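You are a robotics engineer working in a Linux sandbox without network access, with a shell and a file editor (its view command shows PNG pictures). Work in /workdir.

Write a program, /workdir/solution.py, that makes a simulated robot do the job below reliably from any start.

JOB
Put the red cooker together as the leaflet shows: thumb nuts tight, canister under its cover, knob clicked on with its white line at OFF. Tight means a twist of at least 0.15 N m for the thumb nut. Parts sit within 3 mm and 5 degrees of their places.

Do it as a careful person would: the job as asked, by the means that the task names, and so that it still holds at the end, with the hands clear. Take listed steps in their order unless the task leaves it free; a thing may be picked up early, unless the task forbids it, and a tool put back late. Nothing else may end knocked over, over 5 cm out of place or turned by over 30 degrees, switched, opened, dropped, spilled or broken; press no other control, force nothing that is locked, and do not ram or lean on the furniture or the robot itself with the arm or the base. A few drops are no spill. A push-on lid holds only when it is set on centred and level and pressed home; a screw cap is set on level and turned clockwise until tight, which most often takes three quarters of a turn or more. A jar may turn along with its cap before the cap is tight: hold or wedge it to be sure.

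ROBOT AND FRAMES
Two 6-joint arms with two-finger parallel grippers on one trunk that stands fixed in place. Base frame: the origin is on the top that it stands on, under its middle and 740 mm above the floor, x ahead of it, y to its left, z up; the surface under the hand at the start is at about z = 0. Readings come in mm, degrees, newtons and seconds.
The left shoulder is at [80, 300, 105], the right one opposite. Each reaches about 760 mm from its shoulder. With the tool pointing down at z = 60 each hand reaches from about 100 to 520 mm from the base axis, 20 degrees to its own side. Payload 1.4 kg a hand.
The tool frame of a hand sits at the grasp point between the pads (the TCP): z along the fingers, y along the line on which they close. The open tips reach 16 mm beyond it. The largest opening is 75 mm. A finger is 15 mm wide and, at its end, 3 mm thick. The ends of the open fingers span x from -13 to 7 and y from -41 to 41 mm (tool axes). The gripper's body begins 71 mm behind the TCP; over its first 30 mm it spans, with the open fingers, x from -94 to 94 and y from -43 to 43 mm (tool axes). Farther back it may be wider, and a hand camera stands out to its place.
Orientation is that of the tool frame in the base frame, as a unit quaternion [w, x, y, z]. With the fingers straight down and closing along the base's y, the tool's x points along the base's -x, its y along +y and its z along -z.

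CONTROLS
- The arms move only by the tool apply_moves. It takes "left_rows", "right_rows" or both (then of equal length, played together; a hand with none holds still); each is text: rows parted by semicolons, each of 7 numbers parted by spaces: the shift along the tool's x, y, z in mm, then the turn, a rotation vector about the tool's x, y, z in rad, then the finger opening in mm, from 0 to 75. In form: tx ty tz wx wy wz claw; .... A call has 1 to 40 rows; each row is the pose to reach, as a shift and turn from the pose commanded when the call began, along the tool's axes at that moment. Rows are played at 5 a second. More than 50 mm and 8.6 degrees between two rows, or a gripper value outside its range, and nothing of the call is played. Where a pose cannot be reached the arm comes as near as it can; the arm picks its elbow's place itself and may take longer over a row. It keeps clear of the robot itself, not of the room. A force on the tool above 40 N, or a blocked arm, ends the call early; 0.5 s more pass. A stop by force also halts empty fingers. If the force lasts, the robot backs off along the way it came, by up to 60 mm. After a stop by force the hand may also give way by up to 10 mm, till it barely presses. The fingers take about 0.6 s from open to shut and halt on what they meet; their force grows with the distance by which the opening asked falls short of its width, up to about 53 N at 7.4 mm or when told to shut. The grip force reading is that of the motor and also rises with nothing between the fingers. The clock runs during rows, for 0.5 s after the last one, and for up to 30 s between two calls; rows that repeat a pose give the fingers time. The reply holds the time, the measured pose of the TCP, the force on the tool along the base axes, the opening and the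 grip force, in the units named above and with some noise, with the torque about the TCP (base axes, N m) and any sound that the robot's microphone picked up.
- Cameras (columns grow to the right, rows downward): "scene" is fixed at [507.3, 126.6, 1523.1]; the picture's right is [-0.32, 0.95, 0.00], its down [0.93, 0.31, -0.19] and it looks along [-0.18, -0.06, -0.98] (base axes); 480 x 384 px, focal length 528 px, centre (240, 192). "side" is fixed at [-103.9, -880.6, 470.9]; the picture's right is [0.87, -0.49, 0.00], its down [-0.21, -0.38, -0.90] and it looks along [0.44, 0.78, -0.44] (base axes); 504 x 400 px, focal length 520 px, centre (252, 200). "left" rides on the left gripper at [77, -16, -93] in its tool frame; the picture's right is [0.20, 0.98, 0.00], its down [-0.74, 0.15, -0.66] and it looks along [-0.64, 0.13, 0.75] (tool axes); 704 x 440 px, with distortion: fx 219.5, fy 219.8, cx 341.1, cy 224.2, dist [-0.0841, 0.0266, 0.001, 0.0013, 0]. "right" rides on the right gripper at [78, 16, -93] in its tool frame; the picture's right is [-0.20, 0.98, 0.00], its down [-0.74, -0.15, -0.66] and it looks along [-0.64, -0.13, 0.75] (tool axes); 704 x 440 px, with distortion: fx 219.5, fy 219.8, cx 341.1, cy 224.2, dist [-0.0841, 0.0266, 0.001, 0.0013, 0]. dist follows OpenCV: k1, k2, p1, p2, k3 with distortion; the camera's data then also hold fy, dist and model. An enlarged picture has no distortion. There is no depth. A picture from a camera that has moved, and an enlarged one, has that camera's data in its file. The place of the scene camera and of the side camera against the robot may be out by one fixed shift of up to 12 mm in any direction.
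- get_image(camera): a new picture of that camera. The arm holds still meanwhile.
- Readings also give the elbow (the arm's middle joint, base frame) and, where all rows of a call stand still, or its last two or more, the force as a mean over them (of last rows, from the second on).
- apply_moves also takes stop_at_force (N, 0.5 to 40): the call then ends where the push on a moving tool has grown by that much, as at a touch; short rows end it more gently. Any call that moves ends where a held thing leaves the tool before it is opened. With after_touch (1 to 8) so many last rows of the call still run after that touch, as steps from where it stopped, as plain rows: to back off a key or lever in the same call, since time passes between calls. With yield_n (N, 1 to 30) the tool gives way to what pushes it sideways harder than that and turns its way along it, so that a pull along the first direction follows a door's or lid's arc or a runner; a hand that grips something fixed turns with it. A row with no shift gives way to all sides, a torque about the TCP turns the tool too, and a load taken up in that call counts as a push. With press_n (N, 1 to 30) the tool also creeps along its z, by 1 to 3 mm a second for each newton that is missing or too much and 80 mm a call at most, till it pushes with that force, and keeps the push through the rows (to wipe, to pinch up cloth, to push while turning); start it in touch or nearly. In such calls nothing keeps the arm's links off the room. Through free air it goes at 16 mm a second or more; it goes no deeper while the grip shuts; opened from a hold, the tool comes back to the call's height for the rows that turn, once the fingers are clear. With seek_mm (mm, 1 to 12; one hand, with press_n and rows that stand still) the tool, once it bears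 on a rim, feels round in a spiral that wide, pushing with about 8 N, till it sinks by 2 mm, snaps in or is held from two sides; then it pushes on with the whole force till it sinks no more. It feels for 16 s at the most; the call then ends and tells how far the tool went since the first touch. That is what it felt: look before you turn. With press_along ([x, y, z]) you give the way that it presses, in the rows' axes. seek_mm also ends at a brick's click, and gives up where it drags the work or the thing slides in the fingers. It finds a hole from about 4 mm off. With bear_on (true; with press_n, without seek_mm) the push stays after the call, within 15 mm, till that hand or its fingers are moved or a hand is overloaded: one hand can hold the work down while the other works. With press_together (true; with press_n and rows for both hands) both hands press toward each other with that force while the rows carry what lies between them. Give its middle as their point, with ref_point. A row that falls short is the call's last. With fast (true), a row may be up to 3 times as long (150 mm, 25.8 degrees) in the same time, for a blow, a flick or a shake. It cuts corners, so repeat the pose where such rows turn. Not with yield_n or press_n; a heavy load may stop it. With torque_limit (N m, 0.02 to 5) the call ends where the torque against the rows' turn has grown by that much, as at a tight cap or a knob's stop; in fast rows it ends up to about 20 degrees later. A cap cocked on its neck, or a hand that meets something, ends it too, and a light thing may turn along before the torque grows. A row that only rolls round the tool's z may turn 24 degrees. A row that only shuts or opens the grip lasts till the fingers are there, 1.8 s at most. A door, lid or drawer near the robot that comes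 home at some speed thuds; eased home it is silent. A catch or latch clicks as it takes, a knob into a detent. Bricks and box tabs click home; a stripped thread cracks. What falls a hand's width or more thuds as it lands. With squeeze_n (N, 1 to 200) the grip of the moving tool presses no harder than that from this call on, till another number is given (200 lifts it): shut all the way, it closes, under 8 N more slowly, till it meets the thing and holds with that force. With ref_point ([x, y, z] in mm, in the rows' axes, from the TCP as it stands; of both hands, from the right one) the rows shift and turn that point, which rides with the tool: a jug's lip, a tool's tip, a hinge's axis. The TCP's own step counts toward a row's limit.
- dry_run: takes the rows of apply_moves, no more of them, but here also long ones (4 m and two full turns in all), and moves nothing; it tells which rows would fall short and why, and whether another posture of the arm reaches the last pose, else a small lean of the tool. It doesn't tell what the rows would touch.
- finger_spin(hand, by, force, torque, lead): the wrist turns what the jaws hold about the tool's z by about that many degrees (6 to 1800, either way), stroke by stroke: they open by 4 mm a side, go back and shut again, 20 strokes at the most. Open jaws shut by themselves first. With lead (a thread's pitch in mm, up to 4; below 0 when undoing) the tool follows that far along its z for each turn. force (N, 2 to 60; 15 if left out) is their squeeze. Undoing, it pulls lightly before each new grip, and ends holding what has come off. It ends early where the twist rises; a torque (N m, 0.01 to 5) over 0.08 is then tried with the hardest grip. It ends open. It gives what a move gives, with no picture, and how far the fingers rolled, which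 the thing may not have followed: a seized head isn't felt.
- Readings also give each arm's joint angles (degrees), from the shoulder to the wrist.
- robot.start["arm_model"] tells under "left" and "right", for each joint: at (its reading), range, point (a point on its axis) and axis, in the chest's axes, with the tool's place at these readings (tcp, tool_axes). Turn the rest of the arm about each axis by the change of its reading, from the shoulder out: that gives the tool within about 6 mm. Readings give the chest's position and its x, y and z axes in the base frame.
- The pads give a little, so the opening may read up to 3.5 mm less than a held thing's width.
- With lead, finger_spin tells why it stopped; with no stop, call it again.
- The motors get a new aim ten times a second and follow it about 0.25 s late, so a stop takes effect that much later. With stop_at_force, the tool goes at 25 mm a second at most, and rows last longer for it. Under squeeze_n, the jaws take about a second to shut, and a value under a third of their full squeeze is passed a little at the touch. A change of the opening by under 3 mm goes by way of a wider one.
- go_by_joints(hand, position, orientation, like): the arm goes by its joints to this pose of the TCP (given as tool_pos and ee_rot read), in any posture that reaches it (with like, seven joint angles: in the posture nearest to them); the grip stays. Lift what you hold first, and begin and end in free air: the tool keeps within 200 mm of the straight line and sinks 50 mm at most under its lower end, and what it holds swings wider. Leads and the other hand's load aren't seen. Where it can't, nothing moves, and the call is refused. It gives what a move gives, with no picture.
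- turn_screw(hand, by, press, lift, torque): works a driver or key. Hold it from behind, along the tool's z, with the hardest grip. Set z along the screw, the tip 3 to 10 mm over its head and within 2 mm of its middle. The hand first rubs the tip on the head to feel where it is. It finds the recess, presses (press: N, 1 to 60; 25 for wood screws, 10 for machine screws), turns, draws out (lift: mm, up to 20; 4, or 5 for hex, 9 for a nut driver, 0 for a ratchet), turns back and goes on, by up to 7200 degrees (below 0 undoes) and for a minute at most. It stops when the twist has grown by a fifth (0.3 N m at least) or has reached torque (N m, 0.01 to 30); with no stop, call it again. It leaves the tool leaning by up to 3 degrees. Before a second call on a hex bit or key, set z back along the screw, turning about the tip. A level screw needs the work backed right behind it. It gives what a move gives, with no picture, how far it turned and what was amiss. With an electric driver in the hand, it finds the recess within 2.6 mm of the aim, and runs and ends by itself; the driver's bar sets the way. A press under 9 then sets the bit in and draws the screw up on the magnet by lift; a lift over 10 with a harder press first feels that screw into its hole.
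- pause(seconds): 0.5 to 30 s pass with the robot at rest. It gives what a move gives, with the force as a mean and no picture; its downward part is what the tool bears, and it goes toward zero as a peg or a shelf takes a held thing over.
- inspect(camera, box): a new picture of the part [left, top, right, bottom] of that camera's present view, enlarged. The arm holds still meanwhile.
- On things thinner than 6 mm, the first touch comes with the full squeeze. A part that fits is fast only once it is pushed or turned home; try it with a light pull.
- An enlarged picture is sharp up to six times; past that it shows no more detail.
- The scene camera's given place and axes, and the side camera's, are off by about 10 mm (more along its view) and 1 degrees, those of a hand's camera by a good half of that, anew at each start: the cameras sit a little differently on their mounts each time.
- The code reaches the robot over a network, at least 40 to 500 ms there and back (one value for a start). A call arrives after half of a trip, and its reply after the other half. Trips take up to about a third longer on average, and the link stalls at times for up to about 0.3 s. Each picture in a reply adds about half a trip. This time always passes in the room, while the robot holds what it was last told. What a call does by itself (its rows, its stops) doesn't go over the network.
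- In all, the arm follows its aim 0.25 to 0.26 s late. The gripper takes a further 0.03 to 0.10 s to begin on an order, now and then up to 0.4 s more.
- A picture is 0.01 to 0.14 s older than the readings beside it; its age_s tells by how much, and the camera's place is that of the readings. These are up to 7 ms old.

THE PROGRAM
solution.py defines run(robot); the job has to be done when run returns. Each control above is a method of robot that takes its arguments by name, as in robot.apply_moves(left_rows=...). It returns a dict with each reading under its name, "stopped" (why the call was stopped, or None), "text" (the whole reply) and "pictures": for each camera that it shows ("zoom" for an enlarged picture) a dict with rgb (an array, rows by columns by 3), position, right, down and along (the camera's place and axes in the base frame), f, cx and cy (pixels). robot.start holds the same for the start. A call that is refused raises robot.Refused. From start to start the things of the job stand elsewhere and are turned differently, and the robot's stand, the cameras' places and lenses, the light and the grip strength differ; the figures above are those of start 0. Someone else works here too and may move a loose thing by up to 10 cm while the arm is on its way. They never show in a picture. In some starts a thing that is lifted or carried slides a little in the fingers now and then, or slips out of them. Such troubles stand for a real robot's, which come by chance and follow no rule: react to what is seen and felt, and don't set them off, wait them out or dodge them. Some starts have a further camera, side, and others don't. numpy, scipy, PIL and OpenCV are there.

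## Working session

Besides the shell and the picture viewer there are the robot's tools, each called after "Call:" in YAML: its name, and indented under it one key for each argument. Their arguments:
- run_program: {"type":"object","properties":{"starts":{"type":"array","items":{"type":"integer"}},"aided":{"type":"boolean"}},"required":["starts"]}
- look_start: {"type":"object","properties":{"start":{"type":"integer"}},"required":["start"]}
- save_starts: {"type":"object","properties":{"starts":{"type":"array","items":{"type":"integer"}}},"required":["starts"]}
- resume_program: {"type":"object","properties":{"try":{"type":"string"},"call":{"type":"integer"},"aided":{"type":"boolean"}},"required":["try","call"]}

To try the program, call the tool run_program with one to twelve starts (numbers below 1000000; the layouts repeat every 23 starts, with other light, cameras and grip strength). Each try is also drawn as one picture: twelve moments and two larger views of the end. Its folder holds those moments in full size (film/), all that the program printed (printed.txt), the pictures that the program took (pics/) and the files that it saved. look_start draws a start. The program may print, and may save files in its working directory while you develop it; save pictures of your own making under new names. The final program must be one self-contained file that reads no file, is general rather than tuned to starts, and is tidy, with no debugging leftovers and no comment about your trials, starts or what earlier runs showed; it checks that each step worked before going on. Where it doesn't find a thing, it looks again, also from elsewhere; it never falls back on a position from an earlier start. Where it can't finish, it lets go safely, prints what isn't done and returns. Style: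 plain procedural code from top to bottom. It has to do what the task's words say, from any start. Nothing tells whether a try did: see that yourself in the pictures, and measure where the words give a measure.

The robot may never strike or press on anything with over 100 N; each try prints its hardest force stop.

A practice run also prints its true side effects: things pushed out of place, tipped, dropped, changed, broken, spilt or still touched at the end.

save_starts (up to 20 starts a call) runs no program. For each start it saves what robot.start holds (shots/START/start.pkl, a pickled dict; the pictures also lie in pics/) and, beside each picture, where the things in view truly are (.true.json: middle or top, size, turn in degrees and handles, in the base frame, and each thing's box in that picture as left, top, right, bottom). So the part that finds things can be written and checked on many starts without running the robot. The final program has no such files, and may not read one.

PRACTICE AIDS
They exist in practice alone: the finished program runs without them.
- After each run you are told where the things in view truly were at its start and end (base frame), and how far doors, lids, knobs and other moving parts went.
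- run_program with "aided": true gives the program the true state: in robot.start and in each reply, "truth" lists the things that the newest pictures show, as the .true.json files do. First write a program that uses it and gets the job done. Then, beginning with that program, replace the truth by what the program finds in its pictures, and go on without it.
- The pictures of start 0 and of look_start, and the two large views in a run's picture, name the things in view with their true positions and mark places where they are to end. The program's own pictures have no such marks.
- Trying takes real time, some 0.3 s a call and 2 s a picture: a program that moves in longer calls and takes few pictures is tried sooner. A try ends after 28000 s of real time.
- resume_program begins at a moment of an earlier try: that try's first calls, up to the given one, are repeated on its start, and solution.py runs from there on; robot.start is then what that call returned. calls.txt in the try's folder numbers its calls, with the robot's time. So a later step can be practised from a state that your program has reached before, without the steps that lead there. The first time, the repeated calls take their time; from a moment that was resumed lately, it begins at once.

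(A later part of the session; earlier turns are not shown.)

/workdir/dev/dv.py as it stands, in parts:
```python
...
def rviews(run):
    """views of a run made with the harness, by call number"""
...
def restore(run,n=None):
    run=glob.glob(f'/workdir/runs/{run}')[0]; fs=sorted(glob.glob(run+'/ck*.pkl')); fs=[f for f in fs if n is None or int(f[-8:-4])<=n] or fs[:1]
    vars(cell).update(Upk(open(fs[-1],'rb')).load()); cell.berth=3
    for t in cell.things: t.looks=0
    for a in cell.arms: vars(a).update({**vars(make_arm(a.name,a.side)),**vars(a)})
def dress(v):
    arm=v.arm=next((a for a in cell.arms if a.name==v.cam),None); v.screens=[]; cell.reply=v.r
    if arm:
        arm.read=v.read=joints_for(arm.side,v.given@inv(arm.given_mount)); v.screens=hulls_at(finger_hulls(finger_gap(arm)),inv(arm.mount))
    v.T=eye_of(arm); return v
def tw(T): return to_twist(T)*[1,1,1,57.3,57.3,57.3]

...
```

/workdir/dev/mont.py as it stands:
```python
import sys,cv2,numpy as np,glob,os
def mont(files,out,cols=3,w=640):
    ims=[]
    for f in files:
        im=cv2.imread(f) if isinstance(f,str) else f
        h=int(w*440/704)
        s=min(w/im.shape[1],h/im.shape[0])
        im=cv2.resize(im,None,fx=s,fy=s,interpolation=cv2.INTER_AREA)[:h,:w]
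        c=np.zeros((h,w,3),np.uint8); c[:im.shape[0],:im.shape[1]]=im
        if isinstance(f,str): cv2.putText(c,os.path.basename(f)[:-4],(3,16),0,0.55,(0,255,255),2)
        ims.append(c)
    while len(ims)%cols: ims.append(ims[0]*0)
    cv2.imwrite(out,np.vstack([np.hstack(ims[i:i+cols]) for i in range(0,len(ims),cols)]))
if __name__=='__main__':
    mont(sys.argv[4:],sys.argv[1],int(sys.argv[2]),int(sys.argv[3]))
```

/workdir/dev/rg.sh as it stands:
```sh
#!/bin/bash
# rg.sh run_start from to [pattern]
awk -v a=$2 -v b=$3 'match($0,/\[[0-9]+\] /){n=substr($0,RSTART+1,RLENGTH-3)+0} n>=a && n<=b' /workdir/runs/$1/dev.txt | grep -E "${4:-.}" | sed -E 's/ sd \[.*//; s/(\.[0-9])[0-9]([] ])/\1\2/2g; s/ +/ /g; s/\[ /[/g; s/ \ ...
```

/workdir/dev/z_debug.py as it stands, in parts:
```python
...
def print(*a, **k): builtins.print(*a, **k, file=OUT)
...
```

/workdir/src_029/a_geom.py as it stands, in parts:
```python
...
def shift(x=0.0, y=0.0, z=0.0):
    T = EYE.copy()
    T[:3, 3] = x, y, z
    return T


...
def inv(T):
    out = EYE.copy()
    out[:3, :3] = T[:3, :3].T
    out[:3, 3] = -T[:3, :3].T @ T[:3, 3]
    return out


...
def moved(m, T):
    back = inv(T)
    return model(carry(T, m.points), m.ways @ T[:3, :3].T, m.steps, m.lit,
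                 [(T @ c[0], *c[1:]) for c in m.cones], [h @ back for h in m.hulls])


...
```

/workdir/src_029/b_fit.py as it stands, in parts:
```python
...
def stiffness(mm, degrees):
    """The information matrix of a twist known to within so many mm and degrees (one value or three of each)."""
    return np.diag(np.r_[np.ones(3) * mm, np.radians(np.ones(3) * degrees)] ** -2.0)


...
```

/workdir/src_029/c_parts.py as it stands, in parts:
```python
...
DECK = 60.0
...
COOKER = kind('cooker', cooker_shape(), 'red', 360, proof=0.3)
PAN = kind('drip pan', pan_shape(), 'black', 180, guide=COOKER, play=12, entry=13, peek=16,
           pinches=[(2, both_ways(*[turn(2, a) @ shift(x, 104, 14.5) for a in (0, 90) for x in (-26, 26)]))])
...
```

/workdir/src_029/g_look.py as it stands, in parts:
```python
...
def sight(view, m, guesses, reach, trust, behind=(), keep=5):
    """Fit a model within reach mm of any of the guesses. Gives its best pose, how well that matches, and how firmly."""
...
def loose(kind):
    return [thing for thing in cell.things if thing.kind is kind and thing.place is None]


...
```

View /workdir/tmp/a.png

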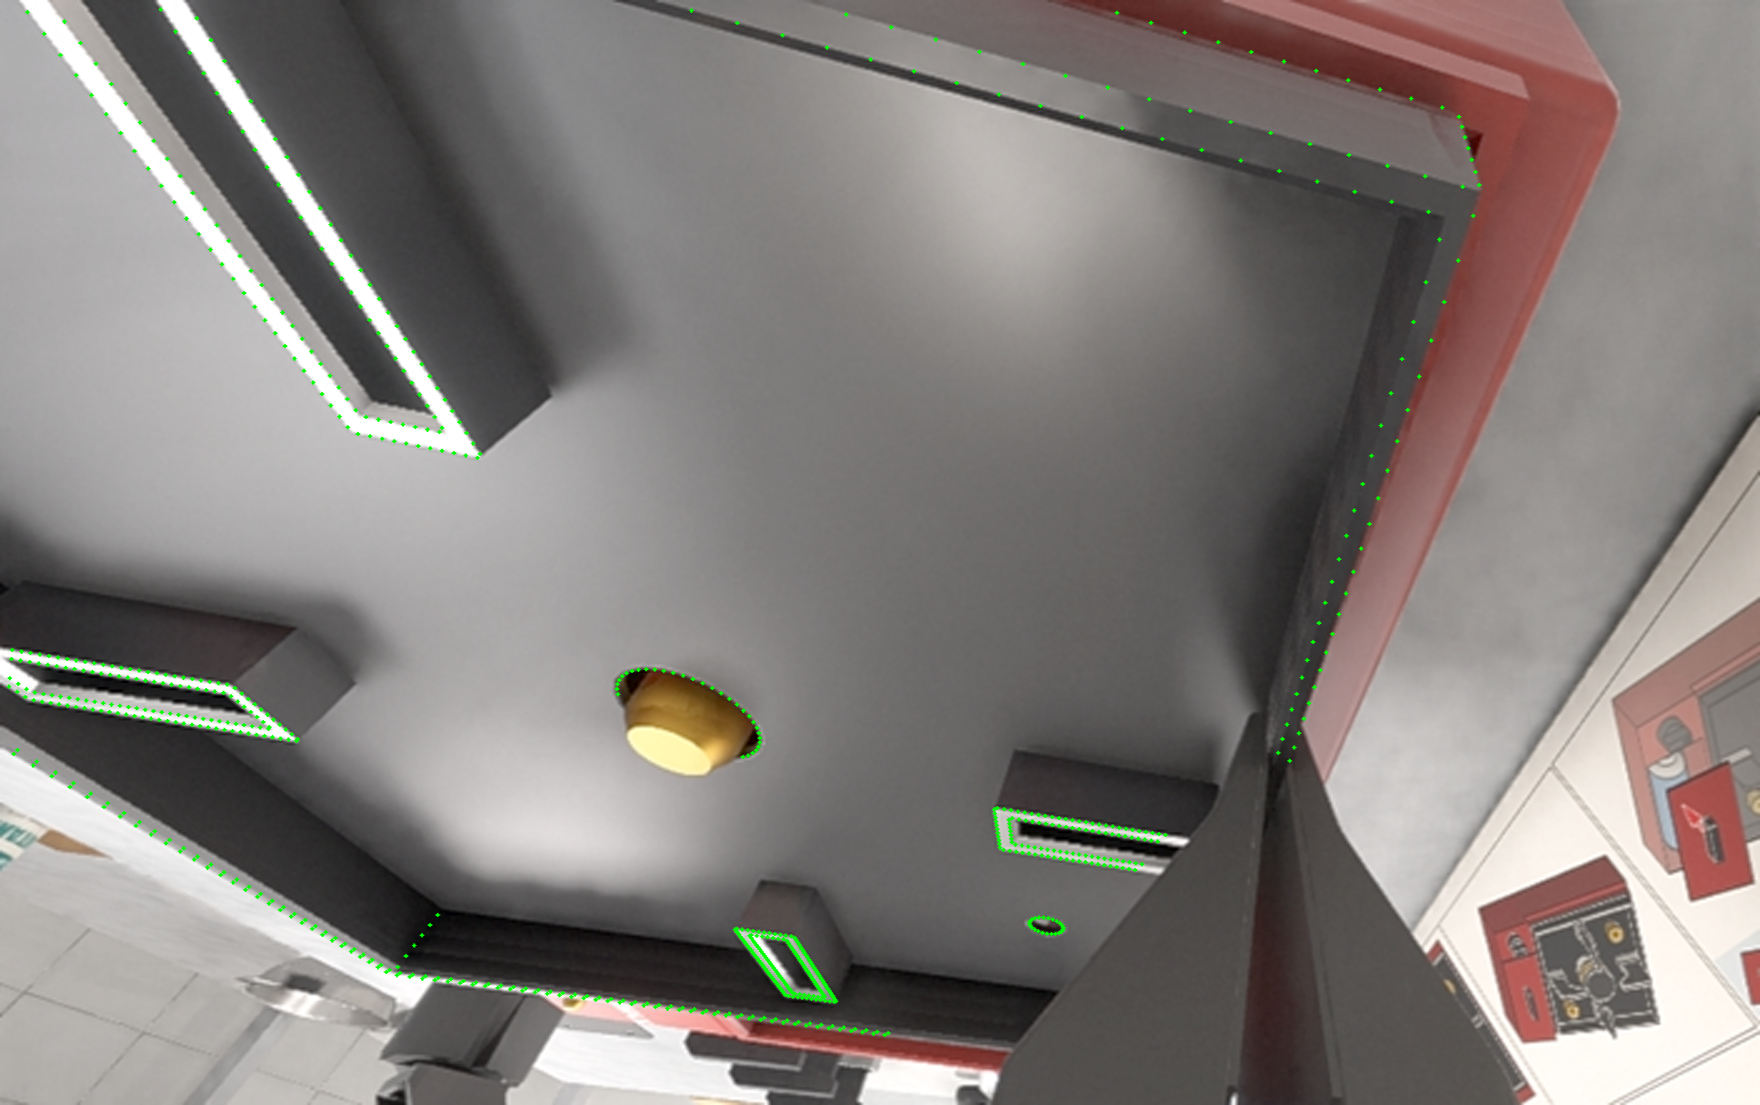

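```bash
cd /workdir/dev; sed -n '/^def visible_edges/,$p' ../src/b_fit.py; cat > p42.py <<'E'
from dv import *
import dv
L,V=rviews('029_start108*'); restore('029_start108*',89)
fits=lambda n:[e[3] for e in L if e[0]==n and e[1]=='fit']
pan=loose(PAN)[0]; seat=shift(z=DECK)
for n in (108,123,138,118):
    v=dress(V[n]); arm=v.arm; arm.held=pan; arm.grip=arm.mount@max(fits(n+1),key=lambda f:f['score'])['seen']
    T=v.T@fits(n)[0]['seen']; m=moved(COOKER.shape,inv(seat))
    for dx in (-3,0,2,3,4,5,6):
        f=sight(v,m,[T@shift(dx,0,h) for h in (0,-1.5,1.5)],3,stiffness((3,3,1.5),(.5,.5,1)),[pan])
        print(n,dx,'%.2f %.0f'%(f.score,f.length),tw(inv(T)@f.T))
E
python3 p42.py
```

```text
def visible_edges(view, m, T, blockers=()):
    """The edge points of a model at pose T in the camera's frame that show, past the blockers' hulls."""
    eye = inv(T)[:3, 3]
    e = edges_from(m, eye)
    seen = carry(T, e.points)
    pixels = project(view, seen)
    along = project(view, seen + 0.1 * e.ways @ T[:3, :3].T) - pixels
    k = np.flatnonzero((seen[:, 2] > 25) & (pixels > 3).all(1) & (pixels < view.size - 4).all(1))
    k = k[~hidden(m.hulls, e.points[k], eye)]
    k = k[~hidden(blockers, seen[k], np.zeros(3))]
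    return Record(points=e.points[k], pixels=pixels[k], normals=unit(along[k]) @ [[0, 1], [-1, 0]],
                  weights=np.minimum(1, 10 * norm(along[k]) * e.steps[k] / 4), lit=e.lit[k])


def edge_peaks(view, edges, reach, blur):
    """The best few edges in the picture across each model edge: their offsets in pixels and their worth."""
    spacing = max(1.0, blur * 0.7)
    offsets = np.arange(-np.ceil(reach / spacing) - 1, np.ceil(reach / spacing) + 2) * spacing
    steep, worth = edge_strength(view, blur, edges.pixels[:, None] + offsets[:, None] * edges.normals[:, None],
                                 edges.normals, edges.lit)
    before, here, after = steep[:, :-2], steep[:, 1:-1], steep[:, 2:]
    worth = worth[:, 1:-1] * ((here > before) & (here >= after))
    places = offsets[1:-1] + spacing * np.clip(0.5 * (after - before) / (2 * here - before - after + 1e-6), -1, 1)
    best = np.argsort(-worth, axis=1)[:, :4]
    return np.take_along_axis(places, best, 1), np.take_along_axis(worth, best, 1)


def match(view, m, T, blockers=(), reach=1.5):
    """The share of the model's visible edges that the picture confirms, and their length."""
    edges = visible_edges(view, m, T, blockers)
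    if len(edges.points) < 8:
        return 0.0, 0.0
    places, worth = edge_peaks(view, edges, 2 * reach, 1.2)
    return np.average((worth * np.exp(-0.5 * (places / reach) ** 2)).max(1), weights=edges.weights, returned=True)


def slide(view, m, T, reach, blockers=(), count=1):
    """Swing the model about the camera, by up to reach pixels, to where its edges match best."""
    edges = visible_edges(view, m, T, blockers)
    if len(edges.points) < 8:
        return [(0.0, T)]
    blur = 1.2 if reach <= 24 else 2.0 if reach <= 60 else 3.5
    grid = np.arange(-(reach // (1.3 * blur)), reach // (1.3 * blur) + 1) * 1.3 * blur
    shifts = np.stack(np.meshgrid(grid, grid), -1).reshape(-1, 2)
    k = np.unique(np.linspace(0, len(edges.points) - 1, 250).astype(int))
    worth = edge_strength(view, blur, edges.pixels[k, None] + shifts, edges.normals[k], edges.lit[k])[1]
    scores = (edges.weights[k] @ worth / edges.weights[k].sum()).reshape(len(grid), -1)
    peaks = np.where(scores >= cv2.dilate(scores, np.ones((3, 3))), scores, 0).ravel()
    middle = edges.pixels.mean(0) - view.centre
    return [(peaks[i], swing(np.r_[middle, view.f], np.r_[middle + shifts[i], view.f]) @ T)
            for i in np.argsort(-peaks)[:count]]


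def stiffness(mm, degrees):
    """The information matrix of a twist known to within so many mm and degrees (one value or three of each)."""
    return np.diag(np.r_[np.ones(3) * mm, np.radians(np.ones(3) * degrees)] ** -2.0)


def refine(view, m, T, reaches=(12, 6, 3), blockers=(), prior=None, trust=None):
    """Fit the model's pose in the camera's frame to the edges. Gives the pose and its information matrix."""
    prior = T if prior is None else prior
    trust = stiffness(20, 10) if trust is None else trust
    normal_matrix = np.zeros((6, 6))
    for reach in reaches:
        edges = visible_edges(view, m, T, blockers)
        if len(edges.points) < 8:
            break
        places, worth = edge_peaks(view, edges, reach, 2.0 if reach > 8 else 1.2)
        for spread in reach * np.array([0.6, 0.5, 0.4, 0.33, 0.28]):
            seen = carry(T, edges.points)
            misses = places - ((project(view, seen) - edges.pixels) * edges.normals).sum(1)[:, None]
            votes = worth * np.exp(-0.5 * (misses / spread) ** 2)
            total = votes.sum(1)
            miss = (votes * misses).sum(1) / (total + 1e-9)
            weight = edges.weights * total / (total + 0.25) / (1.5 + spread) ** 2
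            pull = view.f / seen[:, 2:] * np.c_[edges.normals, -(edges.normals * seen[:, :2]).sum(1) / seen[:, 2]]
            pull = pull @ T[:3, :3]
            J = np.c_[pull, np.cross(edges.points, pull)]
            normal_matrix = J.T @ (J * weight[:, None])
            T = T @ from_twist(np.linalg.solve(normal_matrix + trust,
                                               J.T @ (weight * miss) + trust @ to_twist(inv(T) @ prior)))
    return T, normal_matrix
108 -3 0.69 140 [-0.02  0.1   0.11 -0.28  0.11 -0.01]
108 0 0.69 140 [ 0.03  0.14  0.09 -0.28  0.1   0.01]
108 2 0.66 158 [ 2.47 -0.23 -1.01  0.05 -0.11 -0.39]
108 3 0.66 158 [ 2.5  -0.22 -1.09  0.07 -0.12 -0.38]
108 4 0.66 158 [ 2.54 -0.19 -1.1   0.08 -0.13 -0.36]
108 5 0.66 158 [ 2.52 -0.21 -1.1   0.08 -0.16 -0.38]
108 6 0.50 159 [ 4.4  -0.09 -1.59 -0.09 -0.16 -0.52]
123 -3 0.68 126 [-0.9   0.14  0.47 -0.31  0.2   0.12]
123 0 0.69 130 [-0.03  0.04  0.05 -0.16  0.09 -0.02]
123 2 0.64 138 [ 2.6  -0.29 -0.21  0.1   0.11 -0.18]
123 3 0.67 118 [ 2.87  0.05 -0.93  0.05  0.01 -0.12]
123 4 0.68 118 [ 2.92  0.09 -0.98  0.05  0.01 -0.1 ]
123 5 0.68 117 [ 2.97  0.13 -1.02  0.04  0.01 -0.08]
123 6 0.58 140 [ 3.7  -0.15 -0.56  0.11  0.07 -0.16]
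138 -3 0.68 144 [-0.16 -0.05  0.1  -0.16  0.09 -0.08]
138 0 0.68 144 [-0.11 -0.02  0.08 -0.16  0.08 -0.06]
138 2 0.67 164 [ 2.23 -0.44 -1.13  0.15 -0.14 -0.52]
138 3 0.67 164 [ 2.24 -0.42 -1.13  0.15 -0.14 -0.51]
138 4 0.66 164 [ 2.24 -0.42 -1.04  0.13 -0.11 -0.51]
138 5 0.66 164 [ 2.25 -0.42 -1.04  0.13 -0.11 -0.5 ]
138 6 0.53 163 [ 3.97 -0.27 -1.82  0.05 -0.23 -0.65]
118 -3 0.63 154 [ 0.78 -0.23 -0.39 -0.05  0.01 -0.3 ]
118 0 0.64 148 [-0.11  0.04  0.14 -0.3   0.15 -0.05]
118 2 0.63 154 [ 0.79 -0.22 -0.29 -0.08  0.03 -0.28]
118 3 0.65 158 [ 2.   -0.59 -0.93  0.24 -0.12 -0.6 ]
118 4 0.65 158 [ 2.   -0.6  -0.88  0.22 -0.11 -0.6 ]
118 5 0.62 162 [ 3.14 -0.7  -1.31  0.27 -0.16 -0.73]
118 6 0.62 162 [ 3.21 -0.65 -1.32  0.26 -0.16 -0.7 ]
```

```bash
cd /workdir; python3 - <<'E'
import glob,re
for f in sorted(glob.glob('runs/02[4-9]_*/dev.txt')):
    s=open(f).read()
    if 'PLAN drip pan' not in s: continue
    s=s[s.index('PLAN drip pan'):]; s=s[:s.index('PLAN thumb')] if 'PLAN thumb' in s else s
    offs=re.findall(r'off_seat \[[^\]]*\] (\[[^\]]*\])',s); lc=re.findall(r'look_at_cooker (\S+) d (\[[^\]]*\])',s)
    print(f[5:18],s.count('swoop'),[re.sub(r'\s+',' ',o) for o in offs[-2:]],[re.sub(r'\s+',' ',b) for a,b in lc[:2]])
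E
```

```text
026_start46/d 1 ['[ 0.52 1.22 3.3 1.16 0.85 -0.12]', '[ 0.44 3.31 1.33 0. 1.02 -0.13]'] ['[ 0.82 1.07 -0.55]', '[-0.58 -1.29 -1.6 ]']
026_start47/d 1 ['[-0.8 -0.77 1.97 0.46 0.73 0.03]', '[-0.22 -0.6 0.57 0.33 0.09 -0.08]'] ['[-0.65 -1.25 0.32]', '[-0.15 1.69 -1.35]']
026_start48/d 1 ['[ 0.46 0.82 1.69 0.6 0.99 -0.05]', '[ 0.38 -0.17 0.38 0.3 1.02 -0.21]'] ['[1.03 1.58 0.48]', '[-3.19 0.52 -2.65]']
026_start51/d 1 ['[-0.33 -2.97 -0.05 -0.4 0.04 -0.15]', '[ 0.29 -1.04 0.51 -0.46 -0.02 -0.07]'] ['[ 0.52 1.01 -0.4 ]', '[-0.84 0.12 2.88]']
026_start53/d 1 ['[-0.77 -0.93 1.78 0.2 -0.02 -0.04]', '[ 1.07 -0.36 0.78 0.18 -0.05 -0.02]'] ['[-2.01 0.26 0.16]', '[-0.89 0.62 0.03]']
026_start54/d 1 ['[-0.79 0.67 3.07 -1.43 0.29 -0.19]', '[-0.16 0.68 0.95 -0.43 -0.11 -0.13]'] ['[ 1.58 0.38 -1.51]', '[-2.76 -1.99 -0.7 ]']
026_start55/d 1 ['[ 0.89 0.73 0.56 0.21 -0.21 0.07]', '[ 0.81 0.77 0.36 -0.02 0.4 -0.01]'] ['[-3.14 -0.38 -0.35]', '[-0.59 0.69 -2.03]']
026_start58/d 2 ['[ 0.92 -0.16 1.64 -0.46 0.01 -0.1 ]', '[ 1.32 -0.51 0.41 0.25 -0.48 -0.29]'] ['[ 0.19 0.89 -0.9 ]', '[-1.33 1.92 -0.38]']
026_start60/d 1 ['[ 0.38 -1.02 2.65 -0.03 0.26 -0.02]', '[-0.12 -0.54 0.67 -0.17 -0.07 0.01]'] ['[ 1.18 -0.11 1.08]', '[ 0.55 -0.4 0.93]']
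026_start63/d 1 ['[ 0.29 -0.87 1.04 -0.66 0. -0.14]', '[ 1.08 0.89 1.48 0.1 -0.9 -0.24]'] ['[ 1.47 1.56 -0.39]', '[-1.11 -1.96 -0.39]']
026_start65/d 1 ['[-1.21 -0.94 0.84 -0.03 0.57 -0.04]', '[-1.13 2.7 2.17 0.89 0.19 0.05]'] ['[ 0.06 1.63 -0.69]', '[-0.34 -2.67 -1.49]']
026_start67/d 1 ['[ 0.52 0.35 0.59 -0.02 -0.2 0.36]', '[ 1.1 0.93 0.37 -0.18 0.19 0.01]'] ['[-0.97 -2.86 1.77]', '[ 0.64 1.22 -1.89]']
027_start53/d 1 ['[-0.65 0.41 1.48 0.45 -0.07 -0.15]', '[ 1.02 0.61 0.64 0.01 -0.11 -0.1 ]'] ['[-1.52 -1.02 1.64]', '[-0.56 2.04 -2.69]']
027_start55/d 1 ['[ 0.51 0.51 0.49 0.22 -0.13 0.22]', '[ 0.88 0.81 0.53 0. 0.31 -0.04]'] ['[-3.37 -0.34 -0.13]', '[-0.54 0.56 -1.76]']
027_start72/d 1 ['[ 0.83 -1.28 0.34 0.32 1.48 0.21]', '[ 1.09 -1.19 0.32 0.08 0.1 0.06]'] ['[ 3.4 -0.96 0.74]', '[-1.89 -0.14 -2.02]']
027_start73/d 1 ['[ 1.05 -0.71 3.05 -0.64 0.08 0.04]', '[0.79 2.63 1.49 0.76 0.1 0.04]'] ['[ 0.76 1.88 -0.12]', '[ 1.33 -0.74 -0.57]']
027_start75/d 1 ['[ 0.04 0.98 0.87 -0.26 0.07 0.07]', '[-0.01 0.91 0.56 -0.31 -0.13 0.09]'] ['[0.92 0.58 0.38]', '[-2.49 -0.92 -1.44]']
027_start79/d 1 ['[-0.89 -1.14 2.43 -0.4 -0.32 0.04]', '[-0.9 -1.25 0.11 0.03 0.12 0.03]'] ['[-2.35 -1.12 1.48]', '[ 1.23 1.81 -1.05]']
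027_start80/d 1 ['[ 0.04 -0.54 0.78 -0.42 0.02 -0.27]', '[ 0.98 0.91 1.93 0.43 -0.27 -0.17]'] ['[ 0.02 2.56 -0.21]', '[-0.93 0.23 -0.03]']
027_start82/d 1 ['[ 0.34 0.93 2.1 -0.37 0.43 0.05]', '[-0.22 0.54 0.43 0.03 0.39 0.15]'] ['[ 1.58 0.72 -0.09]', '[-3.29 -0.51 -1.09]']
027_start84/d 1 ['[-0.48 -0.58 2.25 0.5 -0.32 0.06]', '[-0.65 -0.39 0.61 0.54 0.52 0.05]'] ['[-1.54 -2.34 1.65]', '[-0.07 2.39 -2.93]']
027_start85/d 1 ['[-0.54 -0.9 0.19 0.01 0.06 -0.12]', '[-0.29 -1.21 0.43 0.04 -0.14 0. ]'] ['[-2.06 0.38 1.36]', '[ 0.62 0.17 -2.68]']
027_start87/d 1 ['[ 0.6 0.86 1.64 0.26 -0.05 0.15]', '[ 0.94 -0.5 0.68 -0.06 -0.58 0.35]'] ['[-0.48 0.38 0.08]', '[-2.32 -2.04 0.48]']
027_start89/d 1 ['[-0.8 0.21 0.68 0.27 0.2 0.04]', '[-0.87 0.14 0.51 0.43 0.36 -0.03]'] ['[-1.26 2.1 1.97]', '[-1.56 -0.43 -4.44]']
029_start100/ 1 ['[ 0.04 0.24 0.55 0.69 -0.13 0.23]', '[-0.13 -0.77 0.5 0.52 -0.03 0.32]'] ['[-0.65 -0.47 0. ]', '[-1.64 0. -1.82]']
029_start104/ 1 ['[-0.85 -0.92 0.91 -0.29 0.11 -0.03]', '[ 0.06 0.94 1.85 0.56 -0.38 -0.27]'] ['[0.99 1.17 0.12]', '[ 0.08 -2.38 -0.52]']
029_start108/ 8 ['[ 3.7 -1.28 -0.85 0.15 -0.11 -0.34]', '[ 3.87 -0.93 -1.58 0.57 -0.44 -0.49]'] ['[-0.23 0.06 1.35]', '[1.25 0.52 0.07]']
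029_start109/ 1 ['[ 0.33 0.3 0.91 -0.46 0.08 0.27]', '[ 0.2 1.05 0.86 0.44 -0.22 -0.15]'] ['[1.59 0.59 0.44]', '[-3.65 -0.49 -0.37]']
029_start111/ 1 ['[ 0.77 0.9 2.28 -0.25 0.25 0.01]', '[ 0.54 0.47 0.73 -0.18 0.63 0.09]'] ['[ 1.74 0.99 -0.19]', '[-2.78 -0.72 -1.35]']
029_start55/d 1 ['[0.51 0.76 0.6 0.25 0.04 0.1 ]', '[ 0.35 0.58 1.13 -0.24 0.45 -0.06]'] ['[-3.44 -0.45 -0.1 ]', '[ 0.17 1.2 -1.8 ]']
029_start75/d 1 ['[ 1.09 -0.77 1.41 -0.05 0.22 -0.13]', '[ 1.08 -0.2 0.6 0.53 -0.28 -0.49]'] ['[1.61 0.27 0.09]', '[-0.04 -0.71 0.17]']
029_start79/d 1 ['[-0.72 0.77 3.68 0.63 -0.18 0.19]', '[ 1.19 1.04 0.57 0.14 0.06 -0.02]'] ['[-1.82 0.7 0.06]', '[ 0.57 0.03 -2.09]']
029_start84/d 1 ['[-0.91 0.8 4.15 0.21 -0.05 0. ]', '[-0.69 0.81 0.53 0.26 0.43 -0.02]'] ['[-2.07 0.78 -1.23]', '[ 0.14 0.5 -1.33]']
029_start91/d 1 ['[ 0.95 1.34 1.75 -0.46 0.61 -0.22]', '[ 1.52 1.26 0.45 0.42 -0.19 -0.14]'] ['[0.81 1.66 0.06]', '[-3.64 -1.29 0.4 ]']
029_start94/d 1 ['[-0.57 -0.57 -0.24 1.1 0.61 -0.44]', '[-0.12 0.2 1.21 0.15 0.54 0.07]'] ['[0.86 1.27 0.23]', '[-0.7 -0.43 -0.62]']
029_start97/d 1 ['[ 0.98 -0.56 0.41 0.12 0.11 -0.19]', '[ 0.58 -0.98 0.19 0.19 0.15 -0.03]'] ['[1.83 0.49 1.9 ]', '[-1.44 -1.74 -0.07]']
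```

```bash
cd /workdir; grep -n "PLAN" runs/029_start108*/dev.txt | cut -c1-170; W=210 dev/rg.sh 029_start108 700 1000 'PLAN|swoop|sink|off_seat|look_at_seat' | uniq | head -60
```

```text
146:[89] PLAN drip pan left cost 1.3 from [511.66 416.02   4.02] tilt 0 to [362.22  76.84  60.  ] seated True lean 15 w 2 t=587 cpu=93
263:[224] PLAN thumb nut right cost 0.3 from [ 384.88 -517.01    4.31] tilt 0 to [427.89  10.24  63.  ] seated True lean 20 w 26 t=920 cpu=117
335:[354] PLAN thumb nut right cost 0.7 from [ 508.99 -432.74    4.54] tilt 0 to [312.28 138.7   63.  ] seated True lean 25 w 26 t=1365 cpu=128
399:[486] PLAN burner base left cost 0.0 from [220.94 486.54   5.81] tilt 0 to [370.41  74.1   63.  ] seated True lean 10 w 56 t=1862 cpu=137
432:[522] PLAN flame ring left cost 0.1 from [268.34 243.76   7.11] tilt 0 to [371.54  69.37  81.  ] seated True lean 0 w 58 t=1948 cpu=149
465:[551] PLAN burner cap left cost 1.9 from [135.34 213.17   4.65] tilt 0 to [372.96  71.71  86.5 ] seated True lean -15 w 58 t=2038 cpu=158
498:[583] PLAN pot prong right cost 1.1 from [ 249.36 -209.78    4.52] tilt 0 to [307.09  75.91  63.  ] seated True lean 15 w 56.0 t=2133 cpu=168
568:[661] PLAN pot prong left cost 3.0 from [304.72  78.34  63.  ] tilt 0 to [375.37 139.35  63.  ] seated True lean 5 w 5.9 t=2356 cpu=191
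599:[697] PLAN pot prong right cost 1.1 from [ 252.56 -352.95    4.5 ] tilt 0 to [365.52   4.31  63.  ] seated True lean 15 w 56.0 t=2461 cpu=202
669:[770] PLAN pot prong right cost 1.1 from [ 250.42 -257.51    4.53] tilt 0 to [304.52  76.37  63.  ] seated True lean 15 w 56.0 t=2639 cpu=224
739:[852] PLAN pot prong right cost 4.3 from [ 251.46 -305.31    4.49] tilt 0 to [436.68  69.17  63.  ] seated True lean 35 w 56.0 t=2847 cpu=245
783:[905] PLAN control knob right cost 0.4 from [ 320.38 -417.03    5.65] tilt 0 to [270.3  -80.39  72.8 ] seated True lean 5 w 11.6 t=2999 cpu=258
817:[938] PLAN gas canister right cost 1.9 from [ 421.5  -216.31   37.  ] tilt 0 to [393.64 -87.2   41.  ] seated True lean 5 w 50 t=3096 cpu=269
849:[976] PLAN canister cover right cost 0.1 from [ 423.11 -321.85    6.  ] tilt 0 to [392.94 -89.06  66.  ] seated True lean 5 w 55.6 t=3184 cpu=281
[706] sink left 0.4 [-1.0, -0.6, 2.5] [-0.57 0.3]
[712] look_at_seat 0.79 d [-0.7 -0.1 0.] a [-0. 0. -0.]
[717] look_at_seat 0.65 d [-0.7 -0.1 0.0] a [-0. 0. -0.]
[722] swoop [-0.49 0.1 -0.9 -0.0 -0.1 0.0]
[724] sink left 13.6 [3.8, 4.2, 10.3] [-0.92 -1.1]
[726] off_seat [2.89 11.7 0.2] [0.9 -2.6 11.6 0.0 0.1 0.1] [([364.0, 6.0, 103.0], -94.0, 1)]
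[731] look_at_seat 0.59 d [-0.9 -0.0 0.0] a [0. 0. -0.]
[734] swoop [0.36 -0.1 0.8 -0.1 -0.0 0.0]
[736] sink left 13.8 [4.2, 4.0, 10.0] [-0.91 -0.4]
[738] off_seat [0.71 11.7 0.3] [-0.1 -0.7 11.6 -0.0 0.3 0.2] [([366.0, 7.0, 103.0], -93.0, 1)]
[742] look_at_seat 0.74 d [-0.7 -0.0 0.0] a [0. 0. -0.]
[743] swoop [-0.1 -0.31 0.5 -0.1 -0.0 -0.0]
[746] sink left 12.0 [3.0, 2.6, 13.0] [-1.36 -0.7]
[748] off_seat [2.18 11.8 0.9] [0.6 -1.8 11.4 0.2 0.6 0.6] [([364.0, 6.0, 103.0], -93.0, 1)]
[753] look_at_seat 0.65 d [-0.7 -0.0 0.0] a [-0. 0. -0.]
[758] swoop [0.27 -0.7 0.1 -0.2 -0.0 0.0]
[763] sink left 0.3 [4.2, 6.1, 6.0] [-1.11 -1.0]
[765] off_seat [1.73 -2.0 0.4] [1.1 1.1 -2.1 -0.4 -0.1 -0.0] [([368.0, 6.0, 89.0], -94.0, 2)]
[770] off_seat [1.75 -1.3 0.9] [1.3 0.6 -1.6 0.6 0.7 0.1] [([367.0, 4.0, 89.0], -93.0, 0)]
[770] PLAN pot prong right cost 1.1 from [250.42 -257.5 4.5] tilt 0 to [304.5 76.3 63.] seated True lean 15 w 56.0 t=2639 cpu=224
[780] sink left -0.3 [-0.5, -0.1, 2.1] [-0.19 0.2]
[787] look_at_seat 0.12 d [-0.3 0.8 -0.0] a [0. -0. -0.]
[792] look_at_seat 0.16 d [-0.3 0.0 -0.] a [-0. 0. 0.]
[797] swoop [0.21 -0.5 0.1 0.0 -0.0 0.0]
[799] sink left 16.3 [2.8, 4.2, 9.5] [-0.51 -0.0]
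[801] off_seat [1.44 14.4 0.5] [1.2 -0.1 14.2 -0.4 0.3 0.0] [([304.0, 78.0, 103.0], 175.0, 1)]
[807] look_at_seat 0.16 d [-0.3 0.1 -0.] a [-0. 0. 0.]
[812] swoop [-0.24 0.8 0.3 -0.0 0. -0.0]
[814] sink left 15.7 [2.7, 5.0, 10.0] [-0.95 -0.1]
[816] off_seat [1.72 14.1 0.4] [1.6 -0.4 14.1 -0.3 0.0 0.3] [([304.0, 78.0, 103.0], 175.0, 0)]
[822] look_at_seat 0.16 d [-0.4 0.6 -0.] a [0. 0. 0.]
[824] swoop [0.49 0.0 0.6 -0.3 -0.0 -0.0]
[826] sink left 15.3 [2.9, 5.0, 11.0] [0.14 -0.3]
[828] off_seat [2.66 14.1 0.6] [0.1 -2.9 14.0 -0.6 0.0 0.2] [([306.0, 80.0, 103.0], 175.0, 0)]
[835] look_at_seat 0.21 d [-0.3 0.0 -0.] a [-0. 0. 0.]
[838] swoop [-0.03 0.0 -0.1 0.0 0.1 0.2]
[844] sink left 0.9 [3.8, 4.3, 9.0] [-0.24 -0.8]
[846] off_seat [3.03 0.4 0.7] [0.3 2.7 0.2 -0.5 0.3 0.3] [([305.0, 74.0, 89.0], 176.0, 1)]
[852] off_seat [2.98 0.6 2.2] [-0.0 1.9 0.5 -2.2 -0.0 -0.1] [([305.0, 74.0, 89.0], 176.0, 0)]
[852] PLAN pot prong right cost 4.3 from [251.46 -305.3 4.4] tilt 0 to [436.6 69.1 63.] seated True lean 35 w 56.0 t=2847 cpu=245
[861] sink left -0.3 [-0.7, 0.6, 1.7] [0.58 0.4]
[868] look_at_seat 0.71 d [0.2 -0.7 -0.] a [0. 0. -0.]
[874] look_at_seat 0.75 d [0.3 -0.7 -0.] a [0. 0. -0.]
[879] swoop [0.34 0.2 0.0 -0.0 -0.1 -0.0]
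[881] sink left 15.5 [5.0, 2.8, 8.9] [-0.61 0.4]
[884] off_seat [1.99 13.8 0.7] [-1.2 1.7 13.7 0.5 -0.2 0.4] [([435.0, 69.0, 103.0], -2.0, 1)]
[889] look_at_seat 0.71 d [0.2 -0.7 -0.] a [0. 0. -0.]
[892] swoop [-0.69 0.0 -0.7 0.3 0.0 -0.0]
[897] sink left 2.3 [6.1, 4.3, 5.9] [0.27 0.3]
[899] off_seat [0.38 -0.5 0.4] [0.2 -0.4 -0.5 -0.2 -0.1 0.2] [([437.0, 67.0, 89.0], -2.0, 0)]
[905] off_seat [2.23 0.5 0.9] [0.6 -1.6 0.3 0.8 0.3 -0.3] [([437.0, 67.0, 89.0], -3.0, 0)]
[905] PLAN control knob right cost 0.4 from [320.38 -417.0 5.6] tilt 0 to [270.3 -80.3 72.8] seated True lean 5 w 11.6 t=2999 cpu=258
[914] sink left -1.4 [0.9, -1.2, 2.0] [-0.37 0.5]
[920] look_at_seat 0.64 d [0.0 0.0 -0.] a [0. 0. 0.]
[923] look_at_seat 0.00 d [0. 0. -0.] a [-0. -0. 0.]
[927] swoop [0.03 0.1 -0.0 -0.0 -0.0 0.0]
[930] sink left -1.9 [-0.8, -1.1, 1.9] [0.16 1.1]
[932] off_seat [0.29 1.1 0.1] [-0.3 -0.0 1.0 -0.0 0.1 -0.1] [([269.0, -82.0, 88.0], -94.0, 0)]
[938] off_seat [0.6 -0.77 0.3] [-0.5 0.0 -0.8 -0.1 -0.3 -0.1] [([269.0, -82.0, 86.0], -94.0, 0)]
[938] PLAN gas canister right cost 1.9 from [421.5 -216.31 37.] tilt 0 to [393.6 -87.2 41.] seated True lean 5 w 50 t=3096 cpu=269
```

```bash
cd /workdir/dev; cat p20.py; cat ov2.py; python3 ov2.py 3 640 '029_start108*:791.0,792.0,792.3,716.0,717.0,717.3'
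```

```text
from dv import *
import dv
# replay far and near looks with the present code
kinds=sys.argv[1].split(',')
for run in sys.argv[2:]:
  for rd in sorted(glob.glob('/workdir/runs/'+run)):
    rn=os.path.basename(rd); L,V=rviews(rn)
    cks=[int(f[-8:-4]) for f in sorted(glob.glob(rd+'/ck*.pkl'))]
    for a,b in zip(cks,cks[1:]+[9999]):
        vs=[v for n,v in V.items() if a<n<=b and 'look_at' in v.who][:2]
        if not vs: continue
        restore(rn,a); v=dress(vs[0])
        old=[[e[3] for e in L if e[0]==w.n and e[1]=='fit' and e[2]=='look_at'][-1] for w in vs]
        p=(v.T@old[0]['seen'])[:3,3]
        th=min([t for t in cell.things if t.place is None and t.kind is not COOKER],key=lambda t:norm(t.T[:3,3]-p))
        if kinds!=['all'] and th.kind.name.split()[-1] not in kinds: continue
        T0=th.T; res=[]; sc=[]
        _s=sight
        def sight(*a,**k):
            f=_s(*a,**k); sc.append(f.score); return f
        for w,wide in zip(vs,(True,False)):
            dress(w); dv.sight=sight; dv.snap=lambda *a,**k:w
            try: look_at(w.arm,th,wide); res.append((middle_of(th),sc[-1],tilt_of(th.T)))
            except Setback as e: res.append((middle_of(th)*np.nan,sc[-1],0)); break
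        dv.sight=sight=_s
        o=[carry(dress(w).T@f['seen'],th.kind.middle) for w,f in zip(vs,old)]
        print(rn[-2:],vs[0].n,th.kind.name.split()[-1],'t%.0f'%tilt_of(T0),'old',['%.2f'%f['score'] for f in old],(o[0]-carry(T0,th.kind.middle)).round(0),(o[-1]-o[0]).round(1),'new',['%.2f/%.0f'%r[1:] for r in res],(res[-1][0]-res[0][0]).round(1),'near new-old',(res[-1][0]-o[-1]).round(1),flush=True)
        for w in vs: w.slopes={}
import sys,pickle,cv2,glob,numpy as np
from mont import mont
# ov2.py cols width run:call.k ... (k-th fit of that call, p = plain)
ims=[]
for spec in sys.argv[3:]:
    run,calls=spec.split(':'); run=glob.glob(f'/workdir/runs/{run}')[0]
    L=pickle.load(open(run+'/log.pkl','rb'))
    Z=sorted(glob.glob(run+'/pics/*zoom.png'),key=lambda s:int(s.split('/')[-1].split('_')[0])); C=[e[0] for e in L if e[1]=='inspect' and 'refused' not in e[3]]; Z=dict(zip(C,Z[-len(C):]))
    for n in calls.split(','):
        n,k=n.split('.'); n=int(n)
        im=cv2.resize((255*(cv2.imread(Z[n])/255.)**.7).astype(np.uint8),None,fx=2,fy=2,interpolation=cv2.INTER_CUBIC)
        fits=[e for e in L if e[0]==n and e[1]=='fit']; fits=[] if k=='p' else [fits[int(c)] for c in k]
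        for e,c in zip(fits,((0,255,0),(255,0,255),(0,255,255))):
            for p in e[3]['px']: cv2.circle(im,tuple(np.round(((p+.5)*2-.5)*4).astype(int).tolist()),7,c,-1,cv2.LINE_AA,2)
        cv2.putText(im,'%s:%d '%(run.split('start')[-1],n)+' '.join('%s %.2f'%(e[2],e[3]['score']) for e in fits),(5,34),0,1.2,(0,255,255),3); ims.append(im)
mont(ims,'/workdir/tmp/a.png',int(sys.argv[1]),int(sys.argv[2]))
```

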